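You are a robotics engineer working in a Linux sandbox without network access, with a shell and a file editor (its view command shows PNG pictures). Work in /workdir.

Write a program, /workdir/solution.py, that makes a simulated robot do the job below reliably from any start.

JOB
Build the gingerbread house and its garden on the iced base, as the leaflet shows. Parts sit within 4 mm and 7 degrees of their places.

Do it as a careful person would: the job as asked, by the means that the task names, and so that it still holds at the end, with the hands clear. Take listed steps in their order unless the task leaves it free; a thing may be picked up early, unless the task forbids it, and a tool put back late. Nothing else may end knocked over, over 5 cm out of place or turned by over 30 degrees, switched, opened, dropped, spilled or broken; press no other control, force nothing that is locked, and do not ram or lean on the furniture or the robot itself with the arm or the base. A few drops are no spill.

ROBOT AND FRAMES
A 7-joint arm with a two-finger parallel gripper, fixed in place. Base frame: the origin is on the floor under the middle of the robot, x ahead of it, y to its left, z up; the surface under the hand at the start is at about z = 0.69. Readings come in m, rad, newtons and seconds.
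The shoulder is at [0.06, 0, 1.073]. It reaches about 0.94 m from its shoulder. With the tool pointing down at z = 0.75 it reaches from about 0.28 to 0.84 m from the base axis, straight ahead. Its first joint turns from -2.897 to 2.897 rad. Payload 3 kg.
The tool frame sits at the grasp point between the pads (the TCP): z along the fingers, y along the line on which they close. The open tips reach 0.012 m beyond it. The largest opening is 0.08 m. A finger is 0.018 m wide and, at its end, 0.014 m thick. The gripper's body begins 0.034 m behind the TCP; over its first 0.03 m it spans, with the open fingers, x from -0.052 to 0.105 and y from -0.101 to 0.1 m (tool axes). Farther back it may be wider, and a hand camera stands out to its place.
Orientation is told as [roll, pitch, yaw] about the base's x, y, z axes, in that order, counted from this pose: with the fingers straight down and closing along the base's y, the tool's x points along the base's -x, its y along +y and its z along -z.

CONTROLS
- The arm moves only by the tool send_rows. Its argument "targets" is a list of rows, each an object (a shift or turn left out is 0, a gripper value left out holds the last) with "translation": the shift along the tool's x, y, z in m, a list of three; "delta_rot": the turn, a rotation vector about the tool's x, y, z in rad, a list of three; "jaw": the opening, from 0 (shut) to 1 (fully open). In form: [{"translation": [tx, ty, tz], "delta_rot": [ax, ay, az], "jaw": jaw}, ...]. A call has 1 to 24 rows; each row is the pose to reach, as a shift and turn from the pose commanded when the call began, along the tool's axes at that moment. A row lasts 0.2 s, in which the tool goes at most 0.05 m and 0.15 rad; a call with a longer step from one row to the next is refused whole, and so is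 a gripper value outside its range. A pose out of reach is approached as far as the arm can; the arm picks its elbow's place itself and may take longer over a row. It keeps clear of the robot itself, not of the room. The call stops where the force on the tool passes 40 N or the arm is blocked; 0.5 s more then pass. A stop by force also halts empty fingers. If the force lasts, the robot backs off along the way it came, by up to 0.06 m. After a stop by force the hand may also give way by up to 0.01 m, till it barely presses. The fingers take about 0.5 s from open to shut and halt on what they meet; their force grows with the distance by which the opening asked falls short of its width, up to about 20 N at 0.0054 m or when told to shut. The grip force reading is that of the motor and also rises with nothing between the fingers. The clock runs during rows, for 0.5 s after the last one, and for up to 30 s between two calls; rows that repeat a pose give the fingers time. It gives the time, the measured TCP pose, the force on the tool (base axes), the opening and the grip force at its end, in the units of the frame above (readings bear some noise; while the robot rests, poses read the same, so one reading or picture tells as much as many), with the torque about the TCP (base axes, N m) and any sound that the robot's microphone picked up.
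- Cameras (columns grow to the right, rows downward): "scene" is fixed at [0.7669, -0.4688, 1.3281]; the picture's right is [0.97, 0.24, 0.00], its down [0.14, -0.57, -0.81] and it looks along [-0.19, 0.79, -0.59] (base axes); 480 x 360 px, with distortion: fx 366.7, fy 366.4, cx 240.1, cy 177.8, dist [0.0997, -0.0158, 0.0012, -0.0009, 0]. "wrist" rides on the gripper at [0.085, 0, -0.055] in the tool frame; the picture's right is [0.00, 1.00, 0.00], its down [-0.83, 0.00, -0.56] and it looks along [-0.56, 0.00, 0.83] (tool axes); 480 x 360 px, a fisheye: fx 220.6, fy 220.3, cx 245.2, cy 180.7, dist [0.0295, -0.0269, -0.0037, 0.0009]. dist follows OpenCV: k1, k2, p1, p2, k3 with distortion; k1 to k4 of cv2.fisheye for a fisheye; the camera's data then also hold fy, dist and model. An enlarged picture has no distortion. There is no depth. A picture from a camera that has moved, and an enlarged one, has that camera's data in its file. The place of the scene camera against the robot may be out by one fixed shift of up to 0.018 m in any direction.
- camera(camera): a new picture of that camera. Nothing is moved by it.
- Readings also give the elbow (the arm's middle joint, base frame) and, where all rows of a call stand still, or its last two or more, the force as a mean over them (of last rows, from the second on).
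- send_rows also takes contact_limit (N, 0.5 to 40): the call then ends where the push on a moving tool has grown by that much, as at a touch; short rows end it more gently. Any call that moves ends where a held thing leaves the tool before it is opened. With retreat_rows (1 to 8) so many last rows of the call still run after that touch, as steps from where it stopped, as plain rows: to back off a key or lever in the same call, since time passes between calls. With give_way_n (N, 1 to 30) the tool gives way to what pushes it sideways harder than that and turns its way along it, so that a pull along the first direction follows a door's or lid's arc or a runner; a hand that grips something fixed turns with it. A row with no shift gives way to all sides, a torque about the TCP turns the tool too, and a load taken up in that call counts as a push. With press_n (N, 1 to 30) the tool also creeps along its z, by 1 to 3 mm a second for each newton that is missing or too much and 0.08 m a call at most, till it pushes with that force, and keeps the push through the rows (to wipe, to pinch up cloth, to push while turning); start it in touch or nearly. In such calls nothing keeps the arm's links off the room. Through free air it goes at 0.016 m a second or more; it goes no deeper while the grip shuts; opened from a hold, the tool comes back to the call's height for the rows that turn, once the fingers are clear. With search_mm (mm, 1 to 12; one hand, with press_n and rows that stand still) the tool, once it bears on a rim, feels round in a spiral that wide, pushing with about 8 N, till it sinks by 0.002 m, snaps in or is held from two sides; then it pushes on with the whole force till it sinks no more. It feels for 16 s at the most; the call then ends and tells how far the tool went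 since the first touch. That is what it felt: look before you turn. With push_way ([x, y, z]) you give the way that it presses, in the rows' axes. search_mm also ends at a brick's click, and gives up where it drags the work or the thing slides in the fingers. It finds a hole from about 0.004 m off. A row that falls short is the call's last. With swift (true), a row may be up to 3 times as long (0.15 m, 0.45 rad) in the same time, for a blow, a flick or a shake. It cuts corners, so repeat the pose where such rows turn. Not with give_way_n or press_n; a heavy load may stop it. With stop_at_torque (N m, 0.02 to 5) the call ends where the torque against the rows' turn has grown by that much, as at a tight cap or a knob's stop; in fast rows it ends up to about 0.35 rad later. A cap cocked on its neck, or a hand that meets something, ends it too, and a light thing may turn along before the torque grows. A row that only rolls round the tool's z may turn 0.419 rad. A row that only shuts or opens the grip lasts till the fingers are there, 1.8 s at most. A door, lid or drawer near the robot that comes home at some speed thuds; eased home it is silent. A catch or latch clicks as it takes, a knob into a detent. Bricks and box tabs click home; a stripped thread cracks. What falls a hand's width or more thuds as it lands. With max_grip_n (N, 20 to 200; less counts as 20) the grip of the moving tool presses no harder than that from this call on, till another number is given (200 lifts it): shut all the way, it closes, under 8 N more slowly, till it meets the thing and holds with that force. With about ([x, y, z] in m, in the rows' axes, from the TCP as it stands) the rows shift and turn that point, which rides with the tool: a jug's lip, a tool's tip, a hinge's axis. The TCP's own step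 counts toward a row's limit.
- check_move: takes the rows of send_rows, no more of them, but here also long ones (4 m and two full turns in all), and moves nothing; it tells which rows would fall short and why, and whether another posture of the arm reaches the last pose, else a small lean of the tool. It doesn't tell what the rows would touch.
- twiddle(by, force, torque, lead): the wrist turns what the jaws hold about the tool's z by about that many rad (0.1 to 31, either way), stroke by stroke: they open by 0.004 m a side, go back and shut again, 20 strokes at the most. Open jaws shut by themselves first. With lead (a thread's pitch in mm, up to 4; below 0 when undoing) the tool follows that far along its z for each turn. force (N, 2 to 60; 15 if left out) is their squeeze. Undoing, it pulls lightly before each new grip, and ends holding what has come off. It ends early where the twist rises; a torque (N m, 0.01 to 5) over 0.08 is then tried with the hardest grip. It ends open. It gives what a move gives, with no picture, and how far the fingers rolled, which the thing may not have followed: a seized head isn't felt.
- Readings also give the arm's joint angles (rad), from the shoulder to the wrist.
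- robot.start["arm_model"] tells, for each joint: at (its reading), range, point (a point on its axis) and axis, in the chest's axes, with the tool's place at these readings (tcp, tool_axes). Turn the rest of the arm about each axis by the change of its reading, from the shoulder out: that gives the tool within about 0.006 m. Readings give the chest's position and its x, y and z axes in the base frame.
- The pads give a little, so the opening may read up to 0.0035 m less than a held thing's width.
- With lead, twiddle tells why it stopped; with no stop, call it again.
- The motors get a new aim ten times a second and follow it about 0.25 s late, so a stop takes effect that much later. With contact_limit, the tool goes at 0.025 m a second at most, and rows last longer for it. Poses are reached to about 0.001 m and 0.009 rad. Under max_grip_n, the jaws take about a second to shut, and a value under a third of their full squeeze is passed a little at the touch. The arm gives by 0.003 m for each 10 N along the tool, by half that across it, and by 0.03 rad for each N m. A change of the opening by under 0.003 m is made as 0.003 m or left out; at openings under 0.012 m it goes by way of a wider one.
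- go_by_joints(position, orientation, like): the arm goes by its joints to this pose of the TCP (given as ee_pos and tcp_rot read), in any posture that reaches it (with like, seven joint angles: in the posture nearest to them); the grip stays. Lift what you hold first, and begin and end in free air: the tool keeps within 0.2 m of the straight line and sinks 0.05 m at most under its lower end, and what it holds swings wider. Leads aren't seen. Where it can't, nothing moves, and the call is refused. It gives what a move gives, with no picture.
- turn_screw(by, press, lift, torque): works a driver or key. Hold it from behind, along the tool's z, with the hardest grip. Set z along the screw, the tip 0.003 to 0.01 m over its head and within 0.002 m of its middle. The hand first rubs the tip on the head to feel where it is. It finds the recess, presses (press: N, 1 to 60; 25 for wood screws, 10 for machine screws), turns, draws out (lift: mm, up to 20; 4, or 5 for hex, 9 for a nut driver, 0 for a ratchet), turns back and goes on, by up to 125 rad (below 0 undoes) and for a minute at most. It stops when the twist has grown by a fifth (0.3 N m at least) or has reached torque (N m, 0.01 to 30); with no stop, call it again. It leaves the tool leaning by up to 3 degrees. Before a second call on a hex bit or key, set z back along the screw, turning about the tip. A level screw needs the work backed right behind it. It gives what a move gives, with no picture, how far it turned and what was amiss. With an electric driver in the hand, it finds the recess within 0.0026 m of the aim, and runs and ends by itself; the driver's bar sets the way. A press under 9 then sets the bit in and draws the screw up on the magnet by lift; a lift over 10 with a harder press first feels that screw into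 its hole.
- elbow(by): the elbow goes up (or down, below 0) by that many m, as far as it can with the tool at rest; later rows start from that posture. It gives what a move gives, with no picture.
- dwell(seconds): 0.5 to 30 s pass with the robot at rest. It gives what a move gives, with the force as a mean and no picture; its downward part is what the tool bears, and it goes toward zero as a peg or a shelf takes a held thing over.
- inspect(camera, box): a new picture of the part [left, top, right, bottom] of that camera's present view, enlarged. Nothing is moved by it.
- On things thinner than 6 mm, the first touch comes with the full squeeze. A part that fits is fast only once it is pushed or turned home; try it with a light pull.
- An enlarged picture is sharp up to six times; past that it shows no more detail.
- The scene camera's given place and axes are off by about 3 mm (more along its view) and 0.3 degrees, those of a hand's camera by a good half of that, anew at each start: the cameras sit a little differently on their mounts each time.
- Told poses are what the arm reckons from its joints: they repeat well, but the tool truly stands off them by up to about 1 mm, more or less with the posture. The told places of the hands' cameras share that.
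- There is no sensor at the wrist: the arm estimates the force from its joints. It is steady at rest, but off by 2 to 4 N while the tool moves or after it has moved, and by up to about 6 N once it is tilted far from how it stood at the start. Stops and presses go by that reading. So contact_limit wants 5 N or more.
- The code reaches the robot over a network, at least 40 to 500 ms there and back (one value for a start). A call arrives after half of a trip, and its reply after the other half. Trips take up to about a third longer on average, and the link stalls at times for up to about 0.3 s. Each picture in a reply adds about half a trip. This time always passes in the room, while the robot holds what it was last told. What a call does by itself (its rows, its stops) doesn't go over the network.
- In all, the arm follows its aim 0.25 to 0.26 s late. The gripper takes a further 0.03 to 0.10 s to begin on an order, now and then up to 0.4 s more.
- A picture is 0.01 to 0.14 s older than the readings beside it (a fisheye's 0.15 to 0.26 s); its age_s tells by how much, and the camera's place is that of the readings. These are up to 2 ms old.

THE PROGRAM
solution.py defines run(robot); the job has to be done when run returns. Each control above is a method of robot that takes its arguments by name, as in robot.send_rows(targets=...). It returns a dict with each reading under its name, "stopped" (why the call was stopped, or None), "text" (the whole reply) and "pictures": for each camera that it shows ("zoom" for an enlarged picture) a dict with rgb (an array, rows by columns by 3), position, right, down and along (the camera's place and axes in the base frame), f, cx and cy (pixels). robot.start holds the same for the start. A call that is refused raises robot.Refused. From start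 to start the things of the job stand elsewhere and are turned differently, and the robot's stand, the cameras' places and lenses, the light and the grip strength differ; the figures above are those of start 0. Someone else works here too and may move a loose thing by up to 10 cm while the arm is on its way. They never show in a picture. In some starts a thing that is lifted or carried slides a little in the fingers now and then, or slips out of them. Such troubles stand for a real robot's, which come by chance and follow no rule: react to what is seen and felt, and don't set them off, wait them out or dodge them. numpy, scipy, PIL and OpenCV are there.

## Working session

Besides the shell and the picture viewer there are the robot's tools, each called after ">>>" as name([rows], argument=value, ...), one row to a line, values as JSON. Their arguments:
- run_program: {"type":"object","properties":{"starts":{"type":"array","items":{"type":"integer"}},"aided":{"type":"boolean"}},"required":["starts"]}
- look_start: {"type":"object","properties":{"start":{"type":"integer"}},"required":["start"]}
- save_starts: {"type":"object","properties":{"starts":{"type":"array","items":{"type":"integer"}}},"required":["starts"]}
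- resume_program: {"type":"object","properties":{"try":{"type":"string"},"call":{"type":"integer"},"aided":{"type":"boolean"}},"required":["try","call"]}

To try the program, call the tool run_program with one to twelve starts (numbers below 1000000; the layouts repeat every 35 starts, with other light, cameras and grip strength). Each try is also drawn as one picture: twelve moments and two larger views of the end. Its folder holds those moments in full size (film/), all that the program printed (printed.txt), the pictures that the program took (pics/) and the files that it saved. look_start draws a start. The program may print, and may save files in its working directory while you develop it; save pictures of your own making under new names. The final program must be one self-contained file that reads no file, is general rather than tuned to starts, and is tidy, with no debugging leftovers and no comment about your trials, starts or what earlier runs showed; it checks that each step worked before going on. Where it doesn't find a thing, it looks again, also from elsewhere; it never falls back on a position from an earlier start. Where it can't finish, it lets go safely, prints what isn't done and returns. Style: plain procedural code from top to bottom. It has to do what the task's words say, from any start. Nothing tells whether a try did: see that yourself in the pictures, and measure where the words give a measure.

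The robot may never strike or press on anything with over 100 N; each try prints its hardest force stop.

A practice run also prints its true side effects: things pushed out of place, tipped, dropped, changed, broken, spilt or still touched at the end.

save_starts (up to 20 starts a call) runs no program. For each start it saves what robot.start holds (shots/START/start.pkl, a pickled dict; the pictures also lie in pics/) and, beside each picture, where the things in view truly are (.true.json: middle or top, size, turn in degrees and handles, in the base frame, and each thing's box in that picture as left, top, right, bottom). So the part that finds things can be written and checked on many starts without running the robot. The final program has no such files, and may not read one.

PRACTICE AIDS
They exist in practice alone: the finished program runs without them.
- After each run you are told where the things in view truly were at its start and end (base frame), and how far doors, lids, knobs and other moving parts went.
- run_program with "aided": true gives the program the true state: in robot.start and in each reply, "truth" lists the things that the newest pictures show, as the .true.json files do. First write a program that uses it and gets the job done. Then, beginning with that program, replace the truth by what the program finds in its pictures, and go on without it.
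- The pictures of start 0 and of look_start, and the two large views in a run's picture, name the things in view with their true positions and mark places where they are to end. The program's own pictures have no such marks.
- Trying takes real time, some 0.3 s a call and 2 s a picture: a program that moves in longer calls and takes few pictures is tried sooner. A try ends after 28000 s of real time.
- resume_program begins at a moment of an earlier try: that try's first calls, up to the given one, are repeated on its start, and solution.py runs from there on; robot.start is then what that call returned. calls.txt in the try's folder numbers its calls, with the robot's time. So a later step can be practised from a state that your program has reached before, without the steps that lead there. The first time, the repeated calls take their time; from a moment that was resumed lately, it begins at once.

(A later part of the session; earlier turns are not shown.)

```bash
cd /workdir; cat src/c_arm.py src/d_base.py
```

```text
# ---------------------------------------------------------------- moving the arm

def tool():
    reading = STATE['reading']
    return shift(*1000 * np.array(reading['ee_pos'])) @ turn('xyz', np.degrees(reading['tcp_rot'])) @ FINGERS_DOWN


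def opening():
    return 1000 * STATE['reading']['width']


def as_rows(poses):
    rows = []
    for pose in poses:
        step = inv(STATE['aim']) @ pose
        rows.append({'translation': (step[:3, 3] / 1000).tolist(),
                     'delta_rot': Rotation.from_matrix(step[:3, :3]).as_rotvec().tolist()})
    return rows


def cut_up(spots, stride, swing):
    """The way through the spots, in steps of at most stride mm and swing degrees."""
    way = [spots[0]]
    for spot in spots[1:]:
        leg = spot - way[-1]
        count = max(1, int(np.ceil(max(norm(leg[:3]) / stride, norm(leg[3:]) / swing))))
        way += list(np.linspace(way[-1], spot, count + 1)[1:])
    return way[1:]


def go(*spots, stride=44, gap=None, **options):
    """Moves through the spots, with the jaws going to the gap if one is given. False if the tool was stopped.

    Where the arm falls a little short, it is asked to go on from there.
    """
    way, shortfalls = cut_up([spot_of(STATE['aim']), *spots], stride, 7.5), 0
    while way:
        poses = [pose_of(spot) for spot in way[:24]]
        rows = as_rows(poses)
        if gap is not None:
            rows = [dict(row, jaw=min(gap / 80, 1.)) for row in rows]
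        STATE['reading'] = STATE['robot'].send_rows(targets=rows, **options)
        misses = [norm(tool()[:3, 3] - pose[:3, 3]) + 3 * angle_between(tool(), pose) for pose in poses]
        if STATE['reading']['stopped'] or misses[-1] > 10 or 'out of reach' in STATE['reading']['text']:
            STATE['aim'], shortfalls = tool(), shortfalls + 1
            if STATE['reading']['stopped'] or min(misses) > 14 or shortfalls > 5:
                return False
            way = cut_up([spot_of(tool()), *way[np.argmin(misses):]], stride, 7.5)
        else:
            STATE['aim'], way = poses[-1], way[24:]
    return True


def go_up(height, **options):
    return go(moved(spot_of(STATE['aim']), (0, 0, height)), **options)


def set_jaws(gap, rows, **options):
    STATE['reading'] = STATE['robot'].send_rows(targets=[{'jaw': min(gap / 80, 1.)}] * rows, **options)


def reachable(*spots):
    """Asks the robot whether it can pass through the spots from where it stands."""
    way = [spot_of(STATE['aim'])]
    for spot in cut_up([*way, *spots], 600, 80):
        way += [spot] if norm(spot - way[-1]) > 1 else []
    try:
        reply = STATE['robot'].check_move(targets=as_rows([pose_of(spot) for spot in way[1:] or way]))
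    except STATE['robot'].Refused:
        return False
    return not reply.get('would fall short')


def posture(spot):
    """With the elbow up: the wrist's distance from the shoulder, and how far the hand is bent down from the forearm.

    The arm is straight at 720 mm and folded up at about 250 mm; the wrist meets its stop at -33 degrees.
    """
    pose = pose_of(spot)
    flange, fingers = apply(pose, [0, 0, -207]) - SHOULDER, pose[:3, 2]
    across = flange - flange @ fingers * fingers
    wrist = flange - 88 * across / norm(across)
    reach, out = norm(wrist), wrist[:2] / norm(wrist[:2])
    forearm = np.arccos(min(1, (reach ** 2 + 393 ** 2 - 327 ** 2) / (786 * reach))) - np.arcsin(wrist[2] / reach)
    return reach, np.degrees(np.arctan2(-fingers[2], fingers[:2] @ out) - forearm) - 12


def unwind(always=False):
    """Raises the elbow; an arm that has got twisted first goes to a plain posture high above the table."""
    joints = STATE['reading']['joint angles']
    if always or abs(joints[2]) > 1 or abs(joints[4]) > 1.4 or joints[5] < -.1:
        go(at_height(spot_of(STATE['aim']), 1060))
        note('unwind', np.round(joints, 2), tool()[:3, 3].round(), STATE['reading']['joint angles'])
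        direction = bearing(tool()[:3, 3])
        position = SHOULDER + apply(turn('z', direction), [420, 0, 0])
        try:
            STATE['reading'] = STATE['robot'].go_by_joints(
                position=(position / 1000).tolist(), orientation=[0, 0, np.radians(direction + 45)],
                like=[np.radians(direction), 0, 0, 2.2, 0, .9, -.8])
            STATE['aim'] = tool()
        except STATE['robot'].Refused:
            note('REFUSED go_by_joints')
            go(np.r_[position, spot_of(STATE['aim'])[3:]])
        note('unwound', tool()[:3, 3].round(), STATE['reading']['joint angles'])
    STATE['reading'] = STATE['robot'].elbow(by=.3)


# ---------------------------------------------------------------- cameras

def as_view(picture, camera):
    pose = shift(*1000 * np.array(picture['position']))
    pose[:3, :3] = Rotation.from_matrix(np.array([picture['right'], picture['down'], picture['along']]).T).as_matrix()
    return dict(picture, pose=pose, camera=camera, tool=tool(), gap=opening())


def project(view, points):
    """The pixels of points; those behind the camera land far outside the picture."""
    seen = apply(inv(view['pose'] @ STATE['mount'][view['camera']]), points)
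    flat = seen[..., :2] / np.maximum(seen[..., 2:], 1e-3)
    radius = norm(flat, axis=-1, keepdims=True) + 1e-9
    if view.get('model') == 'fisheye':
        angle = np.arctan(radius)
        flat = flat / radius * angle * np.polyval([*view['dist'][::-1], 1], angle ** 2)
    elif view.get('dist') is not None:
        flat = flat * np.polyval([view['dist'][1], view['dist'][0], 1], np.minimum(radius, 1) ** 2)
    return flat * [view['f'], view.get('fy', view['f'])] + [view['cx'], view['cy']]


def sample(image, pixels, outside=0.):
    pixels = pixels.clip(-9, 999).astype(np.float32)
    return cv2.remap(image, pixels[..., 0], pixels[..., 1], cv2.INTER_LINEAR, borderValue=outside)


def photo(camera='wrist'):
    return as_view(STATE['robot'].camera(camera=camera)['pictures'][camera], camera)


def close_up(points):
    """An enlarged picture of the wrist camera that shows the points, or the whole picture if they are out of view."""
    view = as_view(STATE['robot'].start['pictures']['wrist'], 'wrist')
    pixels = project(dict(view, pose=tool() @ STATE['wrist camera']), points)
    middle, half = (pixels.min(0) + pixels.max(0)) / 2, max(40, .55 * np.ptp(pixels, axis=0).max() + 5)
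    box = np.r_[middle - half, middle + half].clip(0, [480, 360, 480, 360]).round().astype(int)
    if min(box[2:] - box[:2]) < 30:
        return photo()
    return as_view(STATE['robot'].inspect(camera='wrist', box=box.tolist())['pictures']['zoom'], 'wrist')


def viewpoint(point, yaw, tilt, distance, above=0):
    """The spot from which the wrist camera sees a point at a distance, some degrees above the picture's middle."""
    pose = pose_of([0, 0, 0, yaw, tilt, 0])
    ahead = apply(pose @ STATE['wrist camera'] @ turn('x', above), [0, 0, distance])
    return spot_of(shift(*(point - ahead)) @ pose)


# ---------------------------------------------------------------- the iced base

def base_rims():
    """Points on the rims of the icing, around its slots, its holes and itself, and the ways onto the icing there."""
    rims = []
    for x, y, length, width, step in [(*slot, 2) for slot in SLOTS] + [(0, -35, 260, 200, 8)]:
        for side in (-1, 1):
            way = side if step == 2 else -side
            rims += [(x + t - length / 2, y + side * width / 2, 0, 0, way, 0) for t in np.arange(2, length - 1.9, step)]
            rims += [(x + side * length / 2, y + t - width / 2, 0, way, 0, 0) for t in np.arange(2, width - 1.9, step)]
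    for x, y, diameter in HOLES:
        for a in np.arange(20) * np.pi / 10:
            rims.append((x + diameter / 2 * np.cos(a), y + diameter / 2 * np.sin(a), 0, np.cos(a), np.sin(a), 0))
    return np.array(rims)[:, :3], np.array(rims)[:, 3:]


def on_plate(x, y):
    return (PLATE_X[0] < x) & (x < PLATE_X[1]) & (PLATE_Y[0] < y) & (y < PLATE_Y[1])


def base_corners(house):
    return apply(house, [(x, y, 0) for x in PLATE_X for y in PLATE_Y])


def detail(image):
    return cv2.GaussianBlur(image, (0, 0), .7) - cv2.GaussianBlur(image, (0, 0), 3)


def match_base(view):
    """The best match of the base's pattern in a picture laid flat on the table: its score and house frame."""
    xs, ys, near = np.arange(-400, 1000, 4.), np.arange(-1000, 1000, 4.), np.arange(-160, 161, 4.)
    flat = detail(sample(view['rgb'].min(2).astype(np.float32), project(view, grid(xs, ys, ICING_HEIGHT)), 100.))
    flat /= np.sqrt(cv2.GaussianBlur(flat ** 2, (0, 0), 15) + 9)
    x, y, _ = np.moveaxis(grid(np.arange(-200., 201), np.arange(-200., 201), 0), -1, 0)
    icing = np.where(on_plate(x, y), 1, .6)
    for a, b, length, width in SLOTS:
        icing[(abs(x - a) < length / 2) & (abs(y - b) < width / 2)] = 0
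    for a, b, diameter in HOLES:
        icing[np.hypot(x - a, y - b) < diameter / 2] = 0
    icing = cv2.GaussianBlur(icing.astype(np.float32), (0, 0), 1.5)
    best = (0, None)
    for yaw in range(0, 360, 3):
        pattern = detail(sample(icing, apply(turn('z', -yaw), grid(near, near, 0))[..., :2] + [200, 165], .6))
        _, score, _, (column, row) = cv2.minMaxLoc(cv2.filter2D(flat, -1, pattern / norm(pattern) / 65))
        if score > best[0]:
            best = score, shift(xs[column], ys[row], ICING_HEIGHT) @ turn('z', yaw) @ shift(0, 35, 0)
    return best


def find_edges(image, pixels, outward, reach):
    """Where the image falls off along the outward lines through the pixels, and by how much."""
    steps = np.arange(-reach - 2.5, reach + 2.51, .5)
    lines = pixels[:, None] + steps[:, None] * outward[:, None]
    profile = map_coordinates(image, [lines[..., 1], lines[..., 0]], order=1, cval=np.nan)
    fall, steps = np.nan_to_num(profile[:, :-10] - profile[:, 10:]), steps[5:-5]
    peak = (fall * (1 - .3 * np.abs(steps) / reach)).argmax(1)
    height = fall[np.arange(len(fall)), peak]
    weight = np.maximum(fall - height[:, None] / 2, 0) * (np.abs(steps - steps[peak, None]) < 4) + 1e-9
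    offset = (weight * steps).sum(1) / weight.sum(1)
    return pixels + offset[:, None] * outward, height


def fit_base(view, house, reaches, slack):
    """Fits the house frame to the rims in one picture; also gives how many rim points agree, and how many show."""
    points, outward = base_rims()
    mask = open_view(view).copy()
    for part in STATE['parts']:
        mask &= 1 - cv2.dilate(covered_by(view, part), np.ones((7, 7)))
    shown = sample(mask, project(view, apply(house, points))[None])[0] > 0
    if shown.sum() < 20:
        return house, 0, shown.sum()
    points, outward, values = points[shown], outward[shown], np.zeros(6)
    darkness = -np.log(view['rgb'].min(2) + 60.)

    def pixels(values, step=0):
        return project(view, apply(house @ nudge(values * slack), points + step))

    def misses(values):
        return np.r_[((pixels(values) - edges) * across).sum(1)[height > .18], values]

    for reach in reaches:
        across = (pixels(values, np.cross(outward, [0, 0, .1])) - pixels(values))[:, ::-1] * [1, -1]
        across *= (np.sign((across * (pixels(values, .1 * outward) - pixels(values))).sum(1))
                   / (norm(across, axis=1) + 1e-9))[:, None]
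        edges, height = find_edges(darkness, pixels(values), across, reach)
        values = least_squares(misses, values, loss='soft_l1', f_scale=max(.4, reach / 8)).x
    return house @ nudge(values * slack), (np.abs(misses(values)[:-6]) < 1).sum(), len(points)


def find_base():
    """Finds the base roughly, sweeping the hand over the table if the first pictures do not show it."""
    views = [as_view(picture, camera) for camera, picture in STATE['robot'].start['pictures'].items()]
    start = bearing(tool()[:3, 3])
    for direction in sorted(range(-105, 106, 35), key=lambda direction: abs(direction - start)):
        score, house = max((match_base(view) for view in views), key=lambda match: match[0])
        if score > .6:
            return house
        go(at_height(spot_of(STATE['aim']), 1080))
        for step in np.linspace(bearing(tool()[:3, 3]), direction, 6)[1:]:
            go(np.r_[apply(turn('z', step), [400, 0, 0]) + SHOULDER, step, 0, 0])
        views = [photo(), photo('scene')]
    return None


def calibrate(house):
    """Looks at the base from several sides, to measure it and the wrist camera's mount. False if that fails."""
    sightings = []
    for swing, tilt, distance in ((0, 10, 300), (-80, 0, 280), (-80, 10, 160), (-30, 35, 230), (40, -10, 300),
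                                  (110, 10, 280), (100, 10, 160)):
        middle = apply(house, [0, -35, 0])
        spot = viewpoint(middle, bearing(middle) + swing, tilt, distance, 20)
        if not (reachable(spot) and go(spot, spot, spot, gap=80)):
            continue
        if not sightings:
            house = match_base(photo())[1]
        view = close_up(base_corners(house))
        seen, agreeing, _ = fit_base(view, house, (12, 8, 5, 3, 2), np.array([20, 20, 20, 20, 20, 50]))
        if agreeing > len(base_rims()[0]) / 2:
            house = shift(*seen[:3, 3]) @ turn('z', heading(seen))
            STATE['white']['wrist'] = icing_colour(view, seen)
            sightings.append((view['pose'], inv(view['pose']) @ seen))
    if len(sightings) < 3:
        return False

    def misses(values):
        errors = [inv(camera @ nudge(values[6:])) @ house @ nudge(values[:6]) @ inv(seen) for camera, seen in sightings]
        return np.concatenate([np.r_[error[:3, 3] / .3, Rotation.from_matrix(error[:3, :3]).as_rotvec() / .0015]
                               for error in errors] + [values / [20, 20, 20, .5, .5, 50, 1.5, 1.5, 1.5, 3, 3, 3]])

    values = least_squares(misses, np.zeros(12)).x
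    STATE['house'], STATE['mount']['wrist'] = house @ nudge(values[:6]), nudge(values[6:])
    return True


def icing_colour(view, house):
    icing = grid(np.linspace(*PLATE_X, 20)[1:-1], np.linspace(*PLATE_Y, 20)[1:-1], 0)
    return np.median(sample(view['rgb'], project(view, apply(house, icing))), axis=(0, 1))


def base_shift(view):
    """The house frame as a picture shows it, and how far the base's corners have gone; endless if it is not there."""
    house, agreeing, shown = fit_base(view, STATE['house'], (10, 6, 4, 2), np.array([5, 5, 0, 0, 0, 20]))
    note('base', small(inv(STATE['house']) @ house), agreeing, shown)
    if shown < 60:
        return STATE['house'], 0
    gone = norm(base_corners(house) - base_corners(STATE['house']), axis=1).max()
    return house, gone if agreeing > .45 * shown else np.inf


def follow_base(view):
    """Follows the base, with all that stands on it, if a picture from above shows that it has been shifted."""
    house, gone = base_shift(view)
    if gone > 8:
        score, house = match_base(photo())
        view = close_up(base_corners(house))
        house, agreeing, shown = fit_base(view, house, (12, 8, 5, 3, 2), np.array([20, 20, 0, 0, 0, 50]))
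        note('base sought', score, small(inv(STATE['house']) @ house), agreeing, shown)
        house[2, 3], gone = STATE['house'][2, 3], gone if agreeing > max(60, .6 * shown) else 0
    if gone > 1.5:
        STATE['house'] = house
        for part in STATE['parts']:
            if part['place'] is not None:
                part['pose'] = house @ part['place']
```

```bash
cd /workdir; cat src/e_find.py
```

```text
# ---------------------------------------------------------------- finding the parts

STANDING, LYING, LEANING = (5, 5, 0, 0, 0, 200), (4, 4, 3, 80, 80, 150), (4, 4, 4, 100, 100, 100)


def has_colour(view, colour):
    """How much each pixel has a colour, from 0 to 1."""
    if colour not in view:
        logs = np.log((cv2.GaussianBlur(view['rgb'], (0, 0), .6) + 8.) / (STATE['white'][view['camera']] + 8.))
        features = logs[..., 0] - logs[..., 1], logs[..., 2] - logs[..., 1], logs.max(2)
        depth = np.min([np.minimum(f - low, high - f) for f, (low, high) in zip(features, COLOURS[colour])], 0)
        view[colour] = (depth / .14 + .5).clip(0, 1).astype(np.float32)
    return view[colour]


def likeness(view, kind, distance):
    """How much each pixel has the colour of a kind of thing, with stripes and lines of icing filled in.

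    Dark seams are not taken for chocolate.
    """
    def disc(radius):
        return cv2.getStructuringElement(cv2.MORPH_ELLIPSE, [2 * int(radius * view['f'] / distance) + 3] * 2)

    image = has_colour(view, COLOUR_OF[kind])
    if kind == 'door':
        image = cv2.morphologyEx(image, cv2.MORPH_OPEN, disc(.3))
    return cv2.morphologyEx(image, cv2.MORPH_CLOSE, disc(5 if kind in ('ridge stick', 'door', 'post') else 1.6))


def silhouette(view, faces):
    mask = np.zeros(view['rgb'].shape[:2], np.uint8)
    ends = np.cumsum([len(face) for face in faces])[:-1]
    for pixels in np.split(project(view, np.vstack(faces)).clip(-3000, 3000), ends):
        cv2.fillPoly(mask, [(pixels * 16).astype(np.int32)], 1, shift=4)
    return mask


def open_view(view):
    """The pixels of a picture that neither the hand nor the rim of the lens covers."""
    if 'open' not in view:
        mask = (cv2.blur(view['rgb'].max(2), (7, 7)) > 15).astype(np.uint8)
        for box in hand_boxes(view['gap'])[:5 if view['camera'] == 'wrist' else None]:
            corners = box_corners(box)
            lines = np.linspace(corners[:, None], corners[None], 7).reshape(-1, 3)
            pixels = project(view, apply(view['tool'], lines)).clip(-3000, 3000)
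            cv2.fillConvexPoly(mask, cv2.convexHull(pixels.astype(np.int32)), 0)
        view['open'] = cv2.erode(mask, np.ones((7, 7)))
    return view['open']


def covered_by(view, thing):
    return cv2.dilate(silhouette(view, faces_of(thing)), np.ones((3, 3)))


def colour_volume(views, kind, cells):
    """For cells in the house frame, how much the pictures agree on a kind's colour where nothing known explains it."""
    volume = np.zeros(cells.shape[:3], np.float32)
    images = [np.dstack([view['free'] * likeness(view, kind, 250), view['free']]) for view in views]
    for level in range(len(cells)):
        sums = sum(view['nearness'][level][..., None] * sample(image, view['pixels'][level])
                   for view, image in zip(views, images))
        volume[level] = (sums[..., 0] / np.maximum(sums[..., 1], .4)) ** 2
    return volume


def vacant(cells):
    """Which cells in the house frame are not within the base, the walls of the house or a known thing."""
    solids = [(np.eye(4), (PLATE_X[0], PLATE_Y[0], MAT), (PLATE_X[1], PLATE_Y[1], 0))]
    if sum(part['place'] is not None for part in STATE['parts']) >= 4:
        solids.append((np.eye(4), (-48, -49, 0), (48, 49, 100)))
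    for part in STATE['parts']:
        body = SHAPES[part['kind']]['edges']
        solids.append((inv(part['pose']) @ STATE['house'], body.min(0), body.max(0)))
    empty = np.ones(cells.shape[:3], bool)
    for pose, low, high in solids:
        local = apply(pose.astype(np.float32), cells)
        empty &= ((local < low) | (local > high)).any(-1)
    return empty


def rests(kind, fallen):
    """The ways in which a kind rests in the house frame: upright on the mat, or else in all ways that it may land."""
    if not fallen:
        return [shift(0, 0, MAT)]
    sides = [np.eye(4)] if kind in ('roof panel', 'ridge stick') else [turn('x', 90), np.eye(4)]
    sides += [turn('y', 90)] if kind in ('wall', 'door', 'fence') else []
    sides = [side @ shift(*-model_of(kind, True)['within'].mean(0)) for side in sides]
    return [shift(0, 0, floor - apply(side, SHAPES[kind]['skin'])[:, 2].min()) @ side
            for side in sides for floor in (MAT, 0, MAT + 6)[:3 if side is sides[0] else 2]]


def candidates(volume, cells, kind, rest):
    """The places where a part that rests in some way fits the colour volume best, as (score, pose)."""
    templates, floor = [], cells[0, 0, 0]
    for name in ('within', 'around'):
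        points = apply(rest, model_of(kind, rest[2, 2] < .5)[name]) - [0, 0, floor[2]]
        if np.ptp(points[:, 2]) > 20:
            points = points[(abs((points[:, 2] + 3) % 6 - 3) <= 1.5) & (points[:, 2] > 8)]
        templates.append(points[::len(points) // 150 + 1])
    core = templates[0][norm(templates[0][:, :2], axis=1) < 9]
    column = volume.take(np.unique((core[:, 2] / 6).round().astype(int)), 0, mode='clip').mean(0)
    seeds = np.argwhere(cv2.dilate(column, np.ones((5, 5))) > .3)
    scores = []
    for yaw in range(0, 180 if rest[2, 2] > .5 else 360, 5):
        means = []
        for points in templates:
            x, y, z = (apply(turn('z', yaw), points) / [3, 3, 6]).round().astype(int).T
            means.append(volume.take(np.ravel_multi_index((z.clip(0), seeds[:, :1] + y, seeds[:, 1:] + x), volume.shape,
                                                          mode='clip')).mean(1))
        scores.append(means[0] - means[1])
    best, yaws, found = np.max(scores, 0), 5 * np.argmax(scores, 0), []
    while len(found) < 4 and best.max(initial=0) > .2:
        i = best.argmax()
        found.append((best[i], STATE['house'] @ shift(*cells[0][tuple(seeds[i])][:2], 0) @ turn('z', yaws[i]) @ rest))
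        best[norm(seeds - seeds[i], axis=1) < 9] = 0
    return found


def find_outline(view, image, pixels, outward, reach, scale):
    """Where, along the outward lines through the pixels, a contrast ends a stretch of the part's colour.

    The reach is in mm, the scale in pixels for each mm. Also tells on which lines there is such a place.
    """
    step = max(scale / 5, .5)
    steps = step * np.arange(-int(reach * scale / step) - 10, int(reach * scale / step) + 11)
    lines = pixels[:, None] + steps[:, None] * outward[:, None]
    like, logs = sample(image, lines), np.log(sample(view['rgb'], lines) + 8.)
    windows = sliding_window_view(like, 7, axis=1)
    ends = windows[:, :-10].max(2) - .7 * windows[:, 10:].mean(2)
    contrast = norm(logs[:, 10:-6] - logs[:, 6:-10], axis=2)
    steps = steps[8:-8]
    rating = ends * np.minimum(contrast, .8) ** .5 * (1 - .3 * np.abs(steps) / steps[-1]) + contrast / 20
    rows, peak = np.arange(len(lines)), rating.argmax(1)
    near = np.abs(steps - steps[peak, None]) < 3.5 * step
    weight = np.maximum(contrast - (contrast * near).max(1, keepdims=True) / 2, 0) * near + 1e-9
    offset = (weight * steps).sum(1) / weight.sum(1)
    return pixels + offset[:, None] * outward, (ends[rows, peak] > .5) & (contrast[rows, peak] > .1)


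def clear_view(view, part):
    """The pixels where a part's outline can be trusted: not on the hand, nor on things before it or of its colour."""
    def distance(thing):
        return norm(skin_of(thing).mean(0) - view['pose'][:3, 3])

    kind = part['kind']
    faces = [face for other in others_than(part)
             if COLOUR_OF[other['kind']] == COLOUR_OF[kind] or distance(other) < distance(part)
             for face in faces_of(other)]
    if COLOUR_OF[kind] == 'gingerbread':
        corners = base_corners(STATE['house'])[[0, 1, 3, 2, 0]]
        rim = np.vstack([np.linspace(one, other, 9) for one, other in zip(corners, corners[1:])])
        faces += [np.array([one, other, other + [0, 0, MAT], one + [0, 0, MAT]]) for one, other in zip(rim, rim[1:])]
    return open_view(view) & (1 - cv2.dilate(silhouette(view, faces), np.ones((11, 11))) if faces else 1)


def outline_pairs(view, image, mask, model, pose, reach, scale):
    """The points on a part's outline that have an edge near them in a picture, those edges and the ways outward.

    Also gives how many points of the outline show.
    """
    body = silhouette(view, [apply(pose, face) for face in model['faces']]).astype(np.float32)
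    body = cv2.GaussianBlur(body, (0, 0), 1.5)
    pixels = project(view, apply(pose, model['edges']))
    slope = np.stack([sample(cv2.Sobel(body, -1, 1 - i, i), pixels[None])[0] for i in (0, 1)], 1)
    across = (project(view, apply(pose, model['edges'] + model['along'])) - pixels)[:, ::-1] * [1, -1]
    across /= norm(across, axis=1, keepdims=True) + 1e-9
    rise = (slope * across).sum(1)
    shown = (abs(rise) > np.maximum(1, .8 * norm(slope, axis=1))) & (sample(body, pixels[None])[0] < .75)
    shown &= sample(mask, pixels[None])[0] > 0
    outward = -across[shown] * np.sign(rise[shown, None])
    if not shown.any():
        return model['edges'][shown], outward, outward, 0
    edges, good = find_outline(view, image, pixels[shown], outward, reach, scale)
    good &= sample(mask, edges[None])[0] > 0
    return model['edges'][shown][good], edges[good], outward[good], shown.sum()


def fit_part(views, part, pose, slack, reaches):
    """Fits a part's pose to its outline in the pictures, searching as far as the reaches, in mm.

    The slack tells how far it may shift (mm) and turn (mrad) about its middle, along the robot's axes. Also gives
    the share of the visible outline that agrees, and the number of points on that outline.
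    """
    kind, model, values = part['kind'], model_of(part['kind'], pose[2, 2] < .8), np.zeros(7)
    x, y, z = apply(inv(STATE['house']) @ pose, model['edges']).T
    in_holder = kind in HOLDERS and not part['fallen']
    bare = z > np.where(on_plate(x, y), -1 if part['fallen'] else 0, MAT + 10 if in_holder else -np.inf)
    model = dict(model, edges=model['edges'][bare], along=model['along'][bare])
    middle = shift(*apply(pose, model['within'].mean(0)))
    distances = [norm(middle[:3, 3] - view['pose'][:3, 3]) for view in views]
    scales = [view['f'] / distance for view, distance in zip(views, distances)]
    images = [likeness(view, kind, distance) for view, distance in zip(views, distances)]
    masks = [clear_view(view, part) for view in views]

    def trial(values):
        return middle @ nudge(values[:6] * slack) @ inv(middle) @ pose

    def misses(values):
        at, bloat = trial(values), values[6] / 2
        return np.concatenate([((project(view, apply(at, points)) - edges) * outward).sum(1) + bloat
                               for view, (points, edges, outward, _) in zip(views, found)] + [2 * values])

    for reach in reaches:
        found = [outline_pairs(view, image, mask, model, trial(values), reach, scale)
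                 for view, image, mask, scale in zip(views, images, masks, scales)]
        values = least_squares(misses, values, loss='soft_l1', f_scale=max(.7, .5 * np.mean(scales))).x
    agreeing = (np.abs(misses(values)[:-7]) < max(1.5, .8 * np.mean(scales))).sum()
    shown = sum(entry[3] for entry in found)
    return trial(values), agreeing / (shown + 1), shown


def blot_of(view, part, cell):
    """A picture in cells so many mm wide: those with a part's colour, those that could show it, and their pixels."""
    distance = norm(skin_of(part).mean(0) - view['pose'][:3, 3])
    clear, size = clear_view(view, part), cell * view['f'] / distance
    coloured = likeness(view, part['kind'], distance) * clear
    clear = clear * (1 - silhouette(view, [face for holder in STATE['holders'] for face in faces_of(holder)]))
    coloured, clear = (cv2.resize(np.float32(image), None, fx=1 / size, fy=1 / size, interpolation=cv2.INTER_AREA)
                       for image in (coloured, clear))
    return np.pad(coloured > .2, 1), np.pad(clear > .8, 1), size


def overlaps(views, blots, points, poses):
    """For many poses of a part, given by points on it, how well its silhouettes and the blots of its colour overlap."""
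    body = points @ poses[:, :3, :3].transpose(0, 2, 1) + poses[:, None, :3, 3]
    x, y, z = np.moveaxis(apply(inv(STATE['house']), body), -1, 0)
    bare, common, either = z > np.where(on_plate(x, y), -1, MAT - 2), 0, 1
    for view, (blot, clear, size) in zip(views, blots):
        cells = (project(view, body) / size + 1).clip(0, np.subtract(blot.shape[::-1], 1)).astype(int)
        cover = np.zeros((len(poses), *blot.shape), bool)
        cover[np.arange(len(poses))[:, None], cells[..., 1] * bare, cells[..., 0]] = True
        common, either = common + (cover & blot).sum((1, 2)), either + (cover & clear | blot).sum((1, 2))
    return common / either * np.minimum(1, bare.mean(1) + .2)


def likely_poses(views, part):
    """Of all the ways in which a fallen part may lie or lean, a few that fit the blots of its colour best."""
    skin, random = SHAPES[part['kind']]['skin'], np.random.default_rng(0)
    cell, centre = max(2.5, np.ptp(skin, axis=0).max() / 22), skin.mean(0)
    points = skin[np.unique((skin / (.8 * cell)).round(), axis=0, return_index=True)[1]] - centre
    blots, expected = [blot_of(view, part, cell) for view in views], apply(part['pose'], centre)

    def misses(point):
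        return np.concatenate([project(view, point) / size + .5 - np.argwhere(blot).mean(0)[::-1]
                               for view, (blot, _, size) in zip(views, blots) if blot.any()] + [(point - expected) / 30])

    def ranked(poses):
        return np.array(poses)[np.argsort(-overlaps(views, blots, points, np.array(poses)))]

    middle = shift(*least_squares(misses, expected, loss='soft_l1').x)
    poses = ranked([middle @ nudge(np.r_[0, 0, 0, 1000 * swing]) for swing in Rotation.random(2000, random).as_rotvec()])
    poses, found = [part['pose'] @ shift(*centre), *poses[:40]], []
    for spread in (4, 4, 3, 2, 2, 1):
        steps = random.normal(0, spread, (len(poses), 24, 6)) * [1, 1, 1, 40, 40, 40]
        poses = [ranked([pose] + [pose @ nudge(step) for step in row])[0] for pose, row in zip(poses, steps)]
    for pose in ranked(poses) @ shift(*-centre):
        upside_down = part['kind'] in ROUND and pose[2, 2] < -.8
        if len(found) < 8 and not upside_down and all(astray(dict(part, pose=pose), other) > 3 for other in found):
            found.append(pose)
    return found


def search(views, wanted, fallen):
    """Looks for parts of the wanted kinds, the large ones first, and adds them to the known parts."""
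    cells = np.stack([grid(np.arange(-480, 480, 3.), np.arange(-270, 190, 3.), MAT + z) for z in range(3, 125, 6)])
    cells = cells.astype(np.float32)
    for view in views:
        layers = (apply(STATE['house'], layer) for layer in cells)
        view['pixels'], view['nearness'] = zip(*[
            (project(view, layer).clip(-9, 999).astype(np.float16),
             ((250 / norm(layer - view['pose'][:3, 3], axis=-1).clip(50)) ** 3).astype(np.float16)) for layer in layers])
        view['free'] = open_view(view).astype(np.float32)
        for part in STATE['parts']:
            view['free'] *= 1 - covered_by(view, part)
    if 'mat' not in STATE:
        mat = cv2.erode((colour_volume(views, 'mat', cells[:1])[0] > .5).astype(np.uint8), np.ones((5, 5)))
        STATE['mat'] = cv2.convexHull(cells[0, ..., :2][mat > 0])
    for kind in [kind for kind in KINDS if kind in wanted]:
        rated, volume = [], colour_volume(views, kind, cells) * (vacant(cells) if fallen else 1)
        for lying in (False, True)[:1 + fallen]:
            for score, pose in [spot for rest in rests(kind, lying) for spot in candidates(volume, cells, kind, rest)]:
                if cv2.pointPolygonTest(STATE['mat'], tuple((inv(STATE['house']) @ pose)[:2, 3]), True) < -15:
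                    score /= 1.5 if fallen else 3
                nearest = sorted(views, key=lambda view: norm(view['pose'][:3, 3] - pose[:3, 3]))[:4]
                slack, reaches = (LYING, (6, 4, 2)) if lying else ((3, 3, 0, 0, 0, 15), (4, 2))
                part = {'kind': kind, 'pose': pose, 'place': None, 'fallen': lying}
                part['pose'], share, _ = fit_part(nearest, part, pose, slack, reaches)
                rated.append((score * share, part, nearest))
        note(kind, sorted([round(r[0], 2) for r in rated])[::-1][:8])
        missing = wanted.count(kind)
        for rating, part, nearest in sorted(rated, key=lambda entry: -entry[0]):
            apart = all(norm(skin_of(part).mean(0) - skin_of(other).mean(0)) > 16 for other in STATE['parts'])
            if missing and rating > (.25 if fallen else .15) and apart:
                missing -= 1
                middle = apply(part['pose'], grid(np.arange(-20, 21.), np.arange(40, 90.), 0)[..., [0, 2, 1]])
                part['pink'] = max(sample(has_colour(view, 'pink'), project(view, middle)).mean() for view in nearest)
                STATE['parts'].append(part)
                for view in views:
                    view['free'] *= 1 - covered_by(view, part)
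```

```bash
cd /workdir; cat src/f_plan.py
```

```text
# ---------------------------------------------------------------- planning

@cache
def bounds():
    """Points in the house frame on the leaflet's board, on the wall behind it and beyond both ends of the mat."""
    board = apply(shift(0, 168, MAT) @ turn('x', 60), grid(np.arange(-255, 256, 10), np.arange(0, 301, 10), 0))
    wall = apply(shift(0, 335, MAT) @ turn('x', 90), grid(np.arange(-600, 601, 20), np.arange(0, 401, 20), 0))
    rims = grid([-465, 465], np.arange(-220, 335, 10), MAT + 30)
    return np.vstack([points.reshape(-1, 3) for points in (board, wall, rims)])


def obstacles(without=None):
    """Points on the icing, the parts and the holders, and on the bounds of the working room."""
    icing = grid(np.arange(PLATE_X[0], PLATE_X[1] + 1, 5), np.arange(PLATE_Y[0], PLATE_Y[1] + 1, 5), 0)
    things = [skin_of(thing) for thing in others_than(without) + STATE['holders']]
    return np.vstack([apply(STATE['house'], icing.reshape(-1, 3)), apply(STATE['house'], bounds()), *things])


def box_distances(boxes, pose, points):
    """How far each box, given in the frame of a pose, stays from the points and the mat; 20 mm at the most."""
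    local = apply(inv(pose), points)
    local = local[((local > boxes[:, :3].min(0) - 20) & (local < boxes[:, 3:].max(0) + 20)).all(1)]
    apart = np.maximum(boxes[:, None, :3] - local, local - boxes[:, None, 3:]).clip(0)
    lowest = pose[2, 3] + np.minimum(boxes[:, :3] * pose[2, :3], boxes[:, 3:] * pose[2, :3]).sum(1)
    return np.minimum(norm(apart, axis=-1).min(1, initial=20), lowest - STATE['house'][2, 3] - MAT)


def clearance(pose, gap, points):
    """The room around the hand; the fingers are allowed 4 mm less than the rest."""
    distances = box_distances(hand_boxes(gap), pose, points)
    return min(distances[:4].min() + 4, distances[4:].min())


def effort(spot):
    """Grows as the arm gets stretched or folded, or as its last joint nears a stop."""
    twist, (reach, bend) = abs(spot[3] - bearing(spot) - 45), posture(spot)
    return (max(0, reach - 650) / 15 + max(0, 280 - reach) / 15 + max(0, twist - 125) / 12 + max(0, -bend) / 12
            + max(0, -22 - bend) / 3 + abs(spot[5]) / 4 + max(0, reach - 700) / 3 + 99 * (reach > 716))


def route(here, goal, gap, part=None, held=None):
    """The spots of a way up, across and down, no higher than the hand and a part held in it need."""
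    points = obstacles(part)

    def free(spot):
        if part:
            body = SHAPES[part['kind']]['skin']
            box, pose = np.r_[body.min(0), body.max(0)][None], pose_of(spot) @ held
            if min(box_distances(box, shift(0, 0, -sag) @ pose, points)[0] for sag in (0, 20)) < 12:
                return False
        return all(clearance(pose_of(spot), jaws, points) >= 14 for jaws in (gap, 0))

    for height in np.arange(min(here[2], goal[2]), 1100, 15):
        start, end = at_height(here, max(here[2], height)), at_height(goal, max(goal[2], height))
        if all(free(spot) for spot in cut_up([start, start, end], 15, 8)[::-1]):
            break
    return [start, start, end, end, goal, goal]


def travel(goal, gap=None, part=None, held=None):
    return go(*route(spot_of(STATE['aim']), goal, max(gap or 0, opening()), part, held), gap=gap)


def gap_for(width):
    return min(width + 12, 80)


@cache
def grasps(kind):
    """The ways to hold a kind of part, as (cost, width, pose of the tool in the part's frame, family)."""
    found = []
    for family, (width, frame, heights, offsets, tilts) in enumerate(GRIPS[kind]):
        for z, tilt in product(heights, tilts):
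            tip = np.abs(apply(turn('y', tilt), [(9, 0, 12), (-9, 0, 12)])[:, 0]).max()
            lying = tip + 1.2 - SHAPES[kind]['skin'][:, 1].max()
            for x in offsets or (lying, lying - 4):
                awkward = tilt / 12 + abs(x) / 3 if offsets else tilts.index(tilt) / 2 + (x - lying) / 2
                found += [(5 * family + (z - heights[0]) / 2 + awkward, width,
                           frame @ pose_of([side * x, 0, z, 0, side * tilt, 0]), family)
                          for side in (1, -1)[:1 + bool(x or tilt)]]
    return found


def plans(part, source, goal):
    """Yields ways to move a part from a pose to a goal, the roomy and easy ones first."""
    kind, others = part['kind'], obstacles(part)
    choices = [grasp for grasp in grasps(kind) if part.get('missed', []).count(grasp[3]) < 2]
    spins = range(0, 360, 15 if kind in ROUND else 180)
    poses = [[pose @ turn('z', spin) for spin in spins] for pose in (source, goal['pose'])]
    yaw, options = spot_of(STATE['aim'])[3], []
    poses[1] = [shift(0, 0, max(0, goal['seating'][2])) @ pose for pose in poses[1]]
    near = [others[norm(others - pose[:3, 3], axis=1) < 350] for pose in (source, goal['pose'])]

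    @cache
    def room(end, spin, index):
        hand, gap = poses[end][spin] @ choices[index][2], gap_for(choices[index][1])
        least = clearance(hand, gap, near[end][::11])
        for back, rise in ((0, 0), (15, 0), (BACK_OFF, 0), (0, 15), (0, 40)):
            if least > 4.2:
                points = near[end] if rise else np.vstack([near[end], apply(poses[end][spin], SHAPES[kind]['skin'])])
                least = min(least, clearance(shift(0, 0, rise) @ hand @ shift(0, 0, -back), gap, points))
        return least

    def usable(end, grasp):
        hands = [(spin, pose @ grasp) for spin, pose in enumerate(poses[end])]
        spots = [(spin, spot_of(hand)) for spin, hand in hands if abs(hand[2, 1]) < .5 and hand[2, 2] < -.4]
        return [(effort(spot), spin, spot[3]) for spin, spot in spots]

    for index, (cost, _, grasp, _) in enumerate(choices):
        picks = usable(0, grasp)
        options += [(cost + e0 + e1 + (abs(y0 - y1) + abs(y0 - yaw)) / 150, False, index, s0, s1)
                    for e1, s1, y1 in (usable(1, grasp) if picks else []) for e0, s0, y0 in picks if e0 + e1 < 99]
    heapify(options)
    while options:
        cost, weighed, index, s0, s1 = heappop(options)
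        if weighed:
            _, width, grasp, family = choices[index]
            yield dict(goal, cost=cost, width=width, grasp=grasp, family=family, source=poses[0][s0],
                       room=(room(0, s0, index), room(1, s1, index)),  # DEV
                       spin=turn('z', spins[s1]))
        elif room(1, s1, index) > 4.2 and room(0, s0, index) > 4.2:
            tightness = max(0, 7.5 - min(room(0, s0, index), room(1, s1, index)))
            heappush(options, (cost + .6 * tightness ** 2, True, index, s0, s1))


def way_in(kind, held, plan):
    """The last spots of the way to a goal, from free air to a little above the seat."""
    target, height = plan['pose'] @ plan['spin'], plan['seating'][0] + 24

    def over(height, twist=0):
        return spot_of(shift(0, 0, height) @ target @ turn('z', twist) @ inv(held))

    if kind == 'door' and plan['place'] is not None:
        return [moved(over(height), STATE['house'][:3, :3] @ (0, -22, 0)), over(height)]
    if kind == 'wall' and plan['place'] is not None:
        twist = min((30, -30), key=lambda twist: effort(over(42, twist)) + abs(over(42, twist)[3] - over(42)[3]) / 30)
        return [over(102, twist), over(42, twist), over(42), over(height)]
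    return [over(height)]


def seats(part, place):
    """Yields the goals in which a part stands upright: its place, then the empty holders that take it."""
    kind = part['kind']
    uphill = shift(4 * np.sign(place[2, 0]), 0, 0) if kind == 'roof panel' else np.eye(4)
    yield {'pose': STATE['house'] @ place @ uphill, 'seating': SEATING[kind], 'place': place, 'fallen': False}
    for holder in sorted(STATE['holders'], key=lambda holder: (holder['for'] != kind, HOLDERS[holder['for']])):
        if all(norm(skin_of(other) - holder['pose'][:3, 3], axis=1).min() > 12 for other in STATE['parts']):
            if HOLDERS[holder['for']] >= HOLDERS.get(kind, 99) and (kind == holder['for'] or part['fallen']):
                yield {'pose': holder['pose'], 'seating': IN_HOLDER, 'place': None, 'fallen': kind != holder['for']}
            if holder['for'] == 'gable' and kind == 'wall' and abs(part['pose'][2, 1]) > .7:
                for spin in (0, 180):
                    on_side = turn('z', spin) @ shift(-40.3, 0, 39.4) @ turn('y', 90)
                    yield {'pose': holder['pose'] @ on_side, 'seating': IN_HOLDER, 'place': None, 'fallen': True}


def laid_down(pose):
    return {'pose': pose, 'seating': ON_MAT, 'place': None, 'fallen': True}


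def free_patches(part):
    """Yields poses in the house frame in which a part can lie free: on the mat, and a flat one on the icing too."""
    kind, points = part['kind'], apply(inv(STATE['house']), obstacles(part))
    for floor, count in ((MAT, 3), (0, 2 * (kind in HOLDERS))):
        things = KDTree(points[(floor + 1 < points[:, 2]) & (points[:, 2] < 150), :2])
        area = STATE['mat'] if floor else cv2.convexHull(base_corners(np.eye(4))[:, :2].astype(np.float32))

        def room(places):
            inside = [cv2.pointPolygonTest(area, tuple(place), True) for place in places]
            return np.minimum(things.query(places)[0], inside)

        patches = grid(np.arange(-460, 461, 10), np.arange(-260, 141, 10), 0).reshape(-1, 3)
        merit = room(patches[:, :2]).clip(None, 55) - abs(norm(apply(STATE['house'], patches)[:, :2], axis=1) - 560) / 20
        for _ in range(count):
            patch = patches[merit.argmax()]
            merit[norm(patches - patch, axis=1) < 100] = -np.inf
            for yaw in range(0, 360, 45):
                pose = shift(*patch[:2], floor - MAT) @ turn('z', yaw) @ rests(kind, True)[0]
                if room(apply(pose, SHAPES[kind]['edges'][::9])[:, :2]).min() > 4:
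                    yield pose


def stations(part, place):
    """Yields goals in free places from which a part may go on to a seat with a new grip, the most promising first."""
    stops = []
    for pose in [*free_patches(part), *(shift(x, y, 0) for x, y in LEDGES if part['kind'] in GUMDROPS)]:
        onward = (next(plans(part, STATE['house'] @ pose, seat), None) for seat in seats(part, place))
        stops += [(plan['cost'], STATE['house'] @ pose) for plan in islice(filter(None, onward), 2)]
    note('stops', [round(c, 1) for c, _ in stops])
    for pose in {pose.tobytes(): pose for _, pose in sorted(stops, key=lambda stop: stop[0])}.values():
        yield laid_down(pose)


def workable(part, source, goals):
    """The best plan from a pose to the first of the goals to which the arm can follow the whole way, or None."""
    for goal in goals:
        tried = set()
        for plan in plans(part, source, goal):
            hand, held, gap = plan['source'] @ plan['grasp'], inv(plan['grasp']), gap_for(plan['width'])
            pick, put = spot_of(hand), spot_of(plan['pose'] @ plan['spin'] @ plan['grasp'])
            manner = tuple((np.r_[pick[3:], put[3:]] / [25, 7, 20, 25, 7, 20]).round())
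            if manner in tried:
                continue
            tried.add(manner)
            last = way_in(part['kind'], held, plan)
            if reachable(*route(spot_of(STATE['aim']), spot_of(hand @ shift(0, 0, -BACK_OFF)), gap), pick,
                         *route(pick, last[0], gap, part, held), *last, put):
                note('plan', len(tried), round(plan['cost'], 1), np.round(plan['room'], 1), plan['width'], plan['grasp'][:3, 3].round(), pick.round(), put.round(), 'final' if plan['place'] is not None else 'STATION')
                return plan
            if len(tried) > 40:
                break
        note('no plan', len(tried))
    return None


def workable_plan(part, place):
    """A plan that takes a part to its place, to a holder, or else to a station from which it can go on; or None."""
    plan = workable(part, part['pose'], seats(part, place))
    for station in [] if plan else stations(part, place):
        plan = workable(part, part['pose'], [station])
        if plan and workable(part, station['pose'], seats(part, place)):
            return plan
        plan = None
    return plan


def drags(part):
    """Yields short slides of a lying part, as lists of motions, that bring it to where there is room to grip it."""
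    body, points = skin_of(part), obstacles(part)
    middle, blocking = body.mean(0), KDTree(points[points[:, 2] > body[:, 2].min() + 2.5])
    options = product((0, 25, 50, 80, 120), range(0, 360, 20), (0, 35, -35, 70, -70))
    rated = []
    for length, direction, spin in [option for option in options if option[0] or not option[1]][1:]:
        slide = apply(turn('z', direction), [length, 0, 0])
        way = [shift(*middle + share * slide) @ turn('z', share * spin) @ shift(*-middle)
               for share in np.linspace(0, 1, 3 + length // 15 + abs(spin) // 20)]
        ends = apply(inv(STATE['house']), [middle, middle + slide, middle + 1.25 * slide])
        if len(set(on_plate(*ends[:, :2].T))) == 1 and cv2.pointPolygonTest(STATE['mat'], ends[1, :2], True) > 0:
            if all(blocking.query(apply(motion, body), distance_upper_bound=9)[0].min() > 2.2 for motion in way[1:]):
                end = way[-1] @ part['pose']
                plan = next(plans(part, end, laid_down(end)), None)
                rated += [(plan['cost'] + length / 15 + abs(spin) / 20, way)] if plan else []
    note('drags', len(rated))
    for _, way in sorted(rated, key=lambda entry: entry[0]):
        yield way


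def workable_drag(part):
    """The spots along which the shut fingertips, set on top of a lying part, can drag it into the open; or None."""
    body, points = skin_of(part), obstacles(part)
    near = body[norm(body[:, :2] - body[:, :2].mean(0), axis=1) < 7]
    hands = [pose_of([*body[:, :2].mean(0), near[:, 2].max(), yaw, tilt, 0]) @ shift(9 * np.sign(tilt), 0, -12)
             for yaw in range(0, 360, 15) for tilt in (0, 15, -15, 30, -28, 42)] if len(near) else []
    hands = [hand for hand in hands if all(clearance(shift(0, 0, z) @ hand, 0, points) > 6.5 for z in (0, 20, 50))]
    hands.sort(key=lambda hand: effort(spot_of(hand)) + abs(spot_of(hand)[4]) / 8)
    for way in islice(drags(part), 12 if hands else 0):
        free = (hand for hand in hands if all(clearance(motion @ hand, 0, points) > 6.5 for motion in way))
        for hand in islice(free, 4):
            spots = np.array([spot_of(motion @ hand) for motion in way])
            spots[:, 3] = np.unwrap(spots[:, 3], period=360)
            if reachable(*route(spot_of(STATE['aim']), moved(spots[0], (0, 0, 15)), 0), spots[0], spots[-1]):
                _LAST['drag'] = way[-1]
                return spots
    return None


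def spot_above(thing, yaw, distances, slant=0, part=None):
    """A spot with this yaw from which the wrist camera looks down on a thing at about a slant, or None."""
    body, points = skin_of(thing), obstacles(part)
    top = np.r_[body[:, :2].mean(0), body[:, 2].max()]
    spots = [(abs(34 - tilt - above - slant) / 8 + distance / 50, viewpoint(top, yaw, tilt, distance, above))
             for tilt in (-15, 0, 15, 30, 45) for above in (19, 0) for distance in distances]
    for _, spot in sorted(spots, key=lambda entry: entry[0] + effort(entry[1]))[:20]:
        if clearance(pose_of(spot), 80, points) >= 15 and reachable(*route(spot_of(STATE['aim']), spot, 80)):
            return spot
    return None
```

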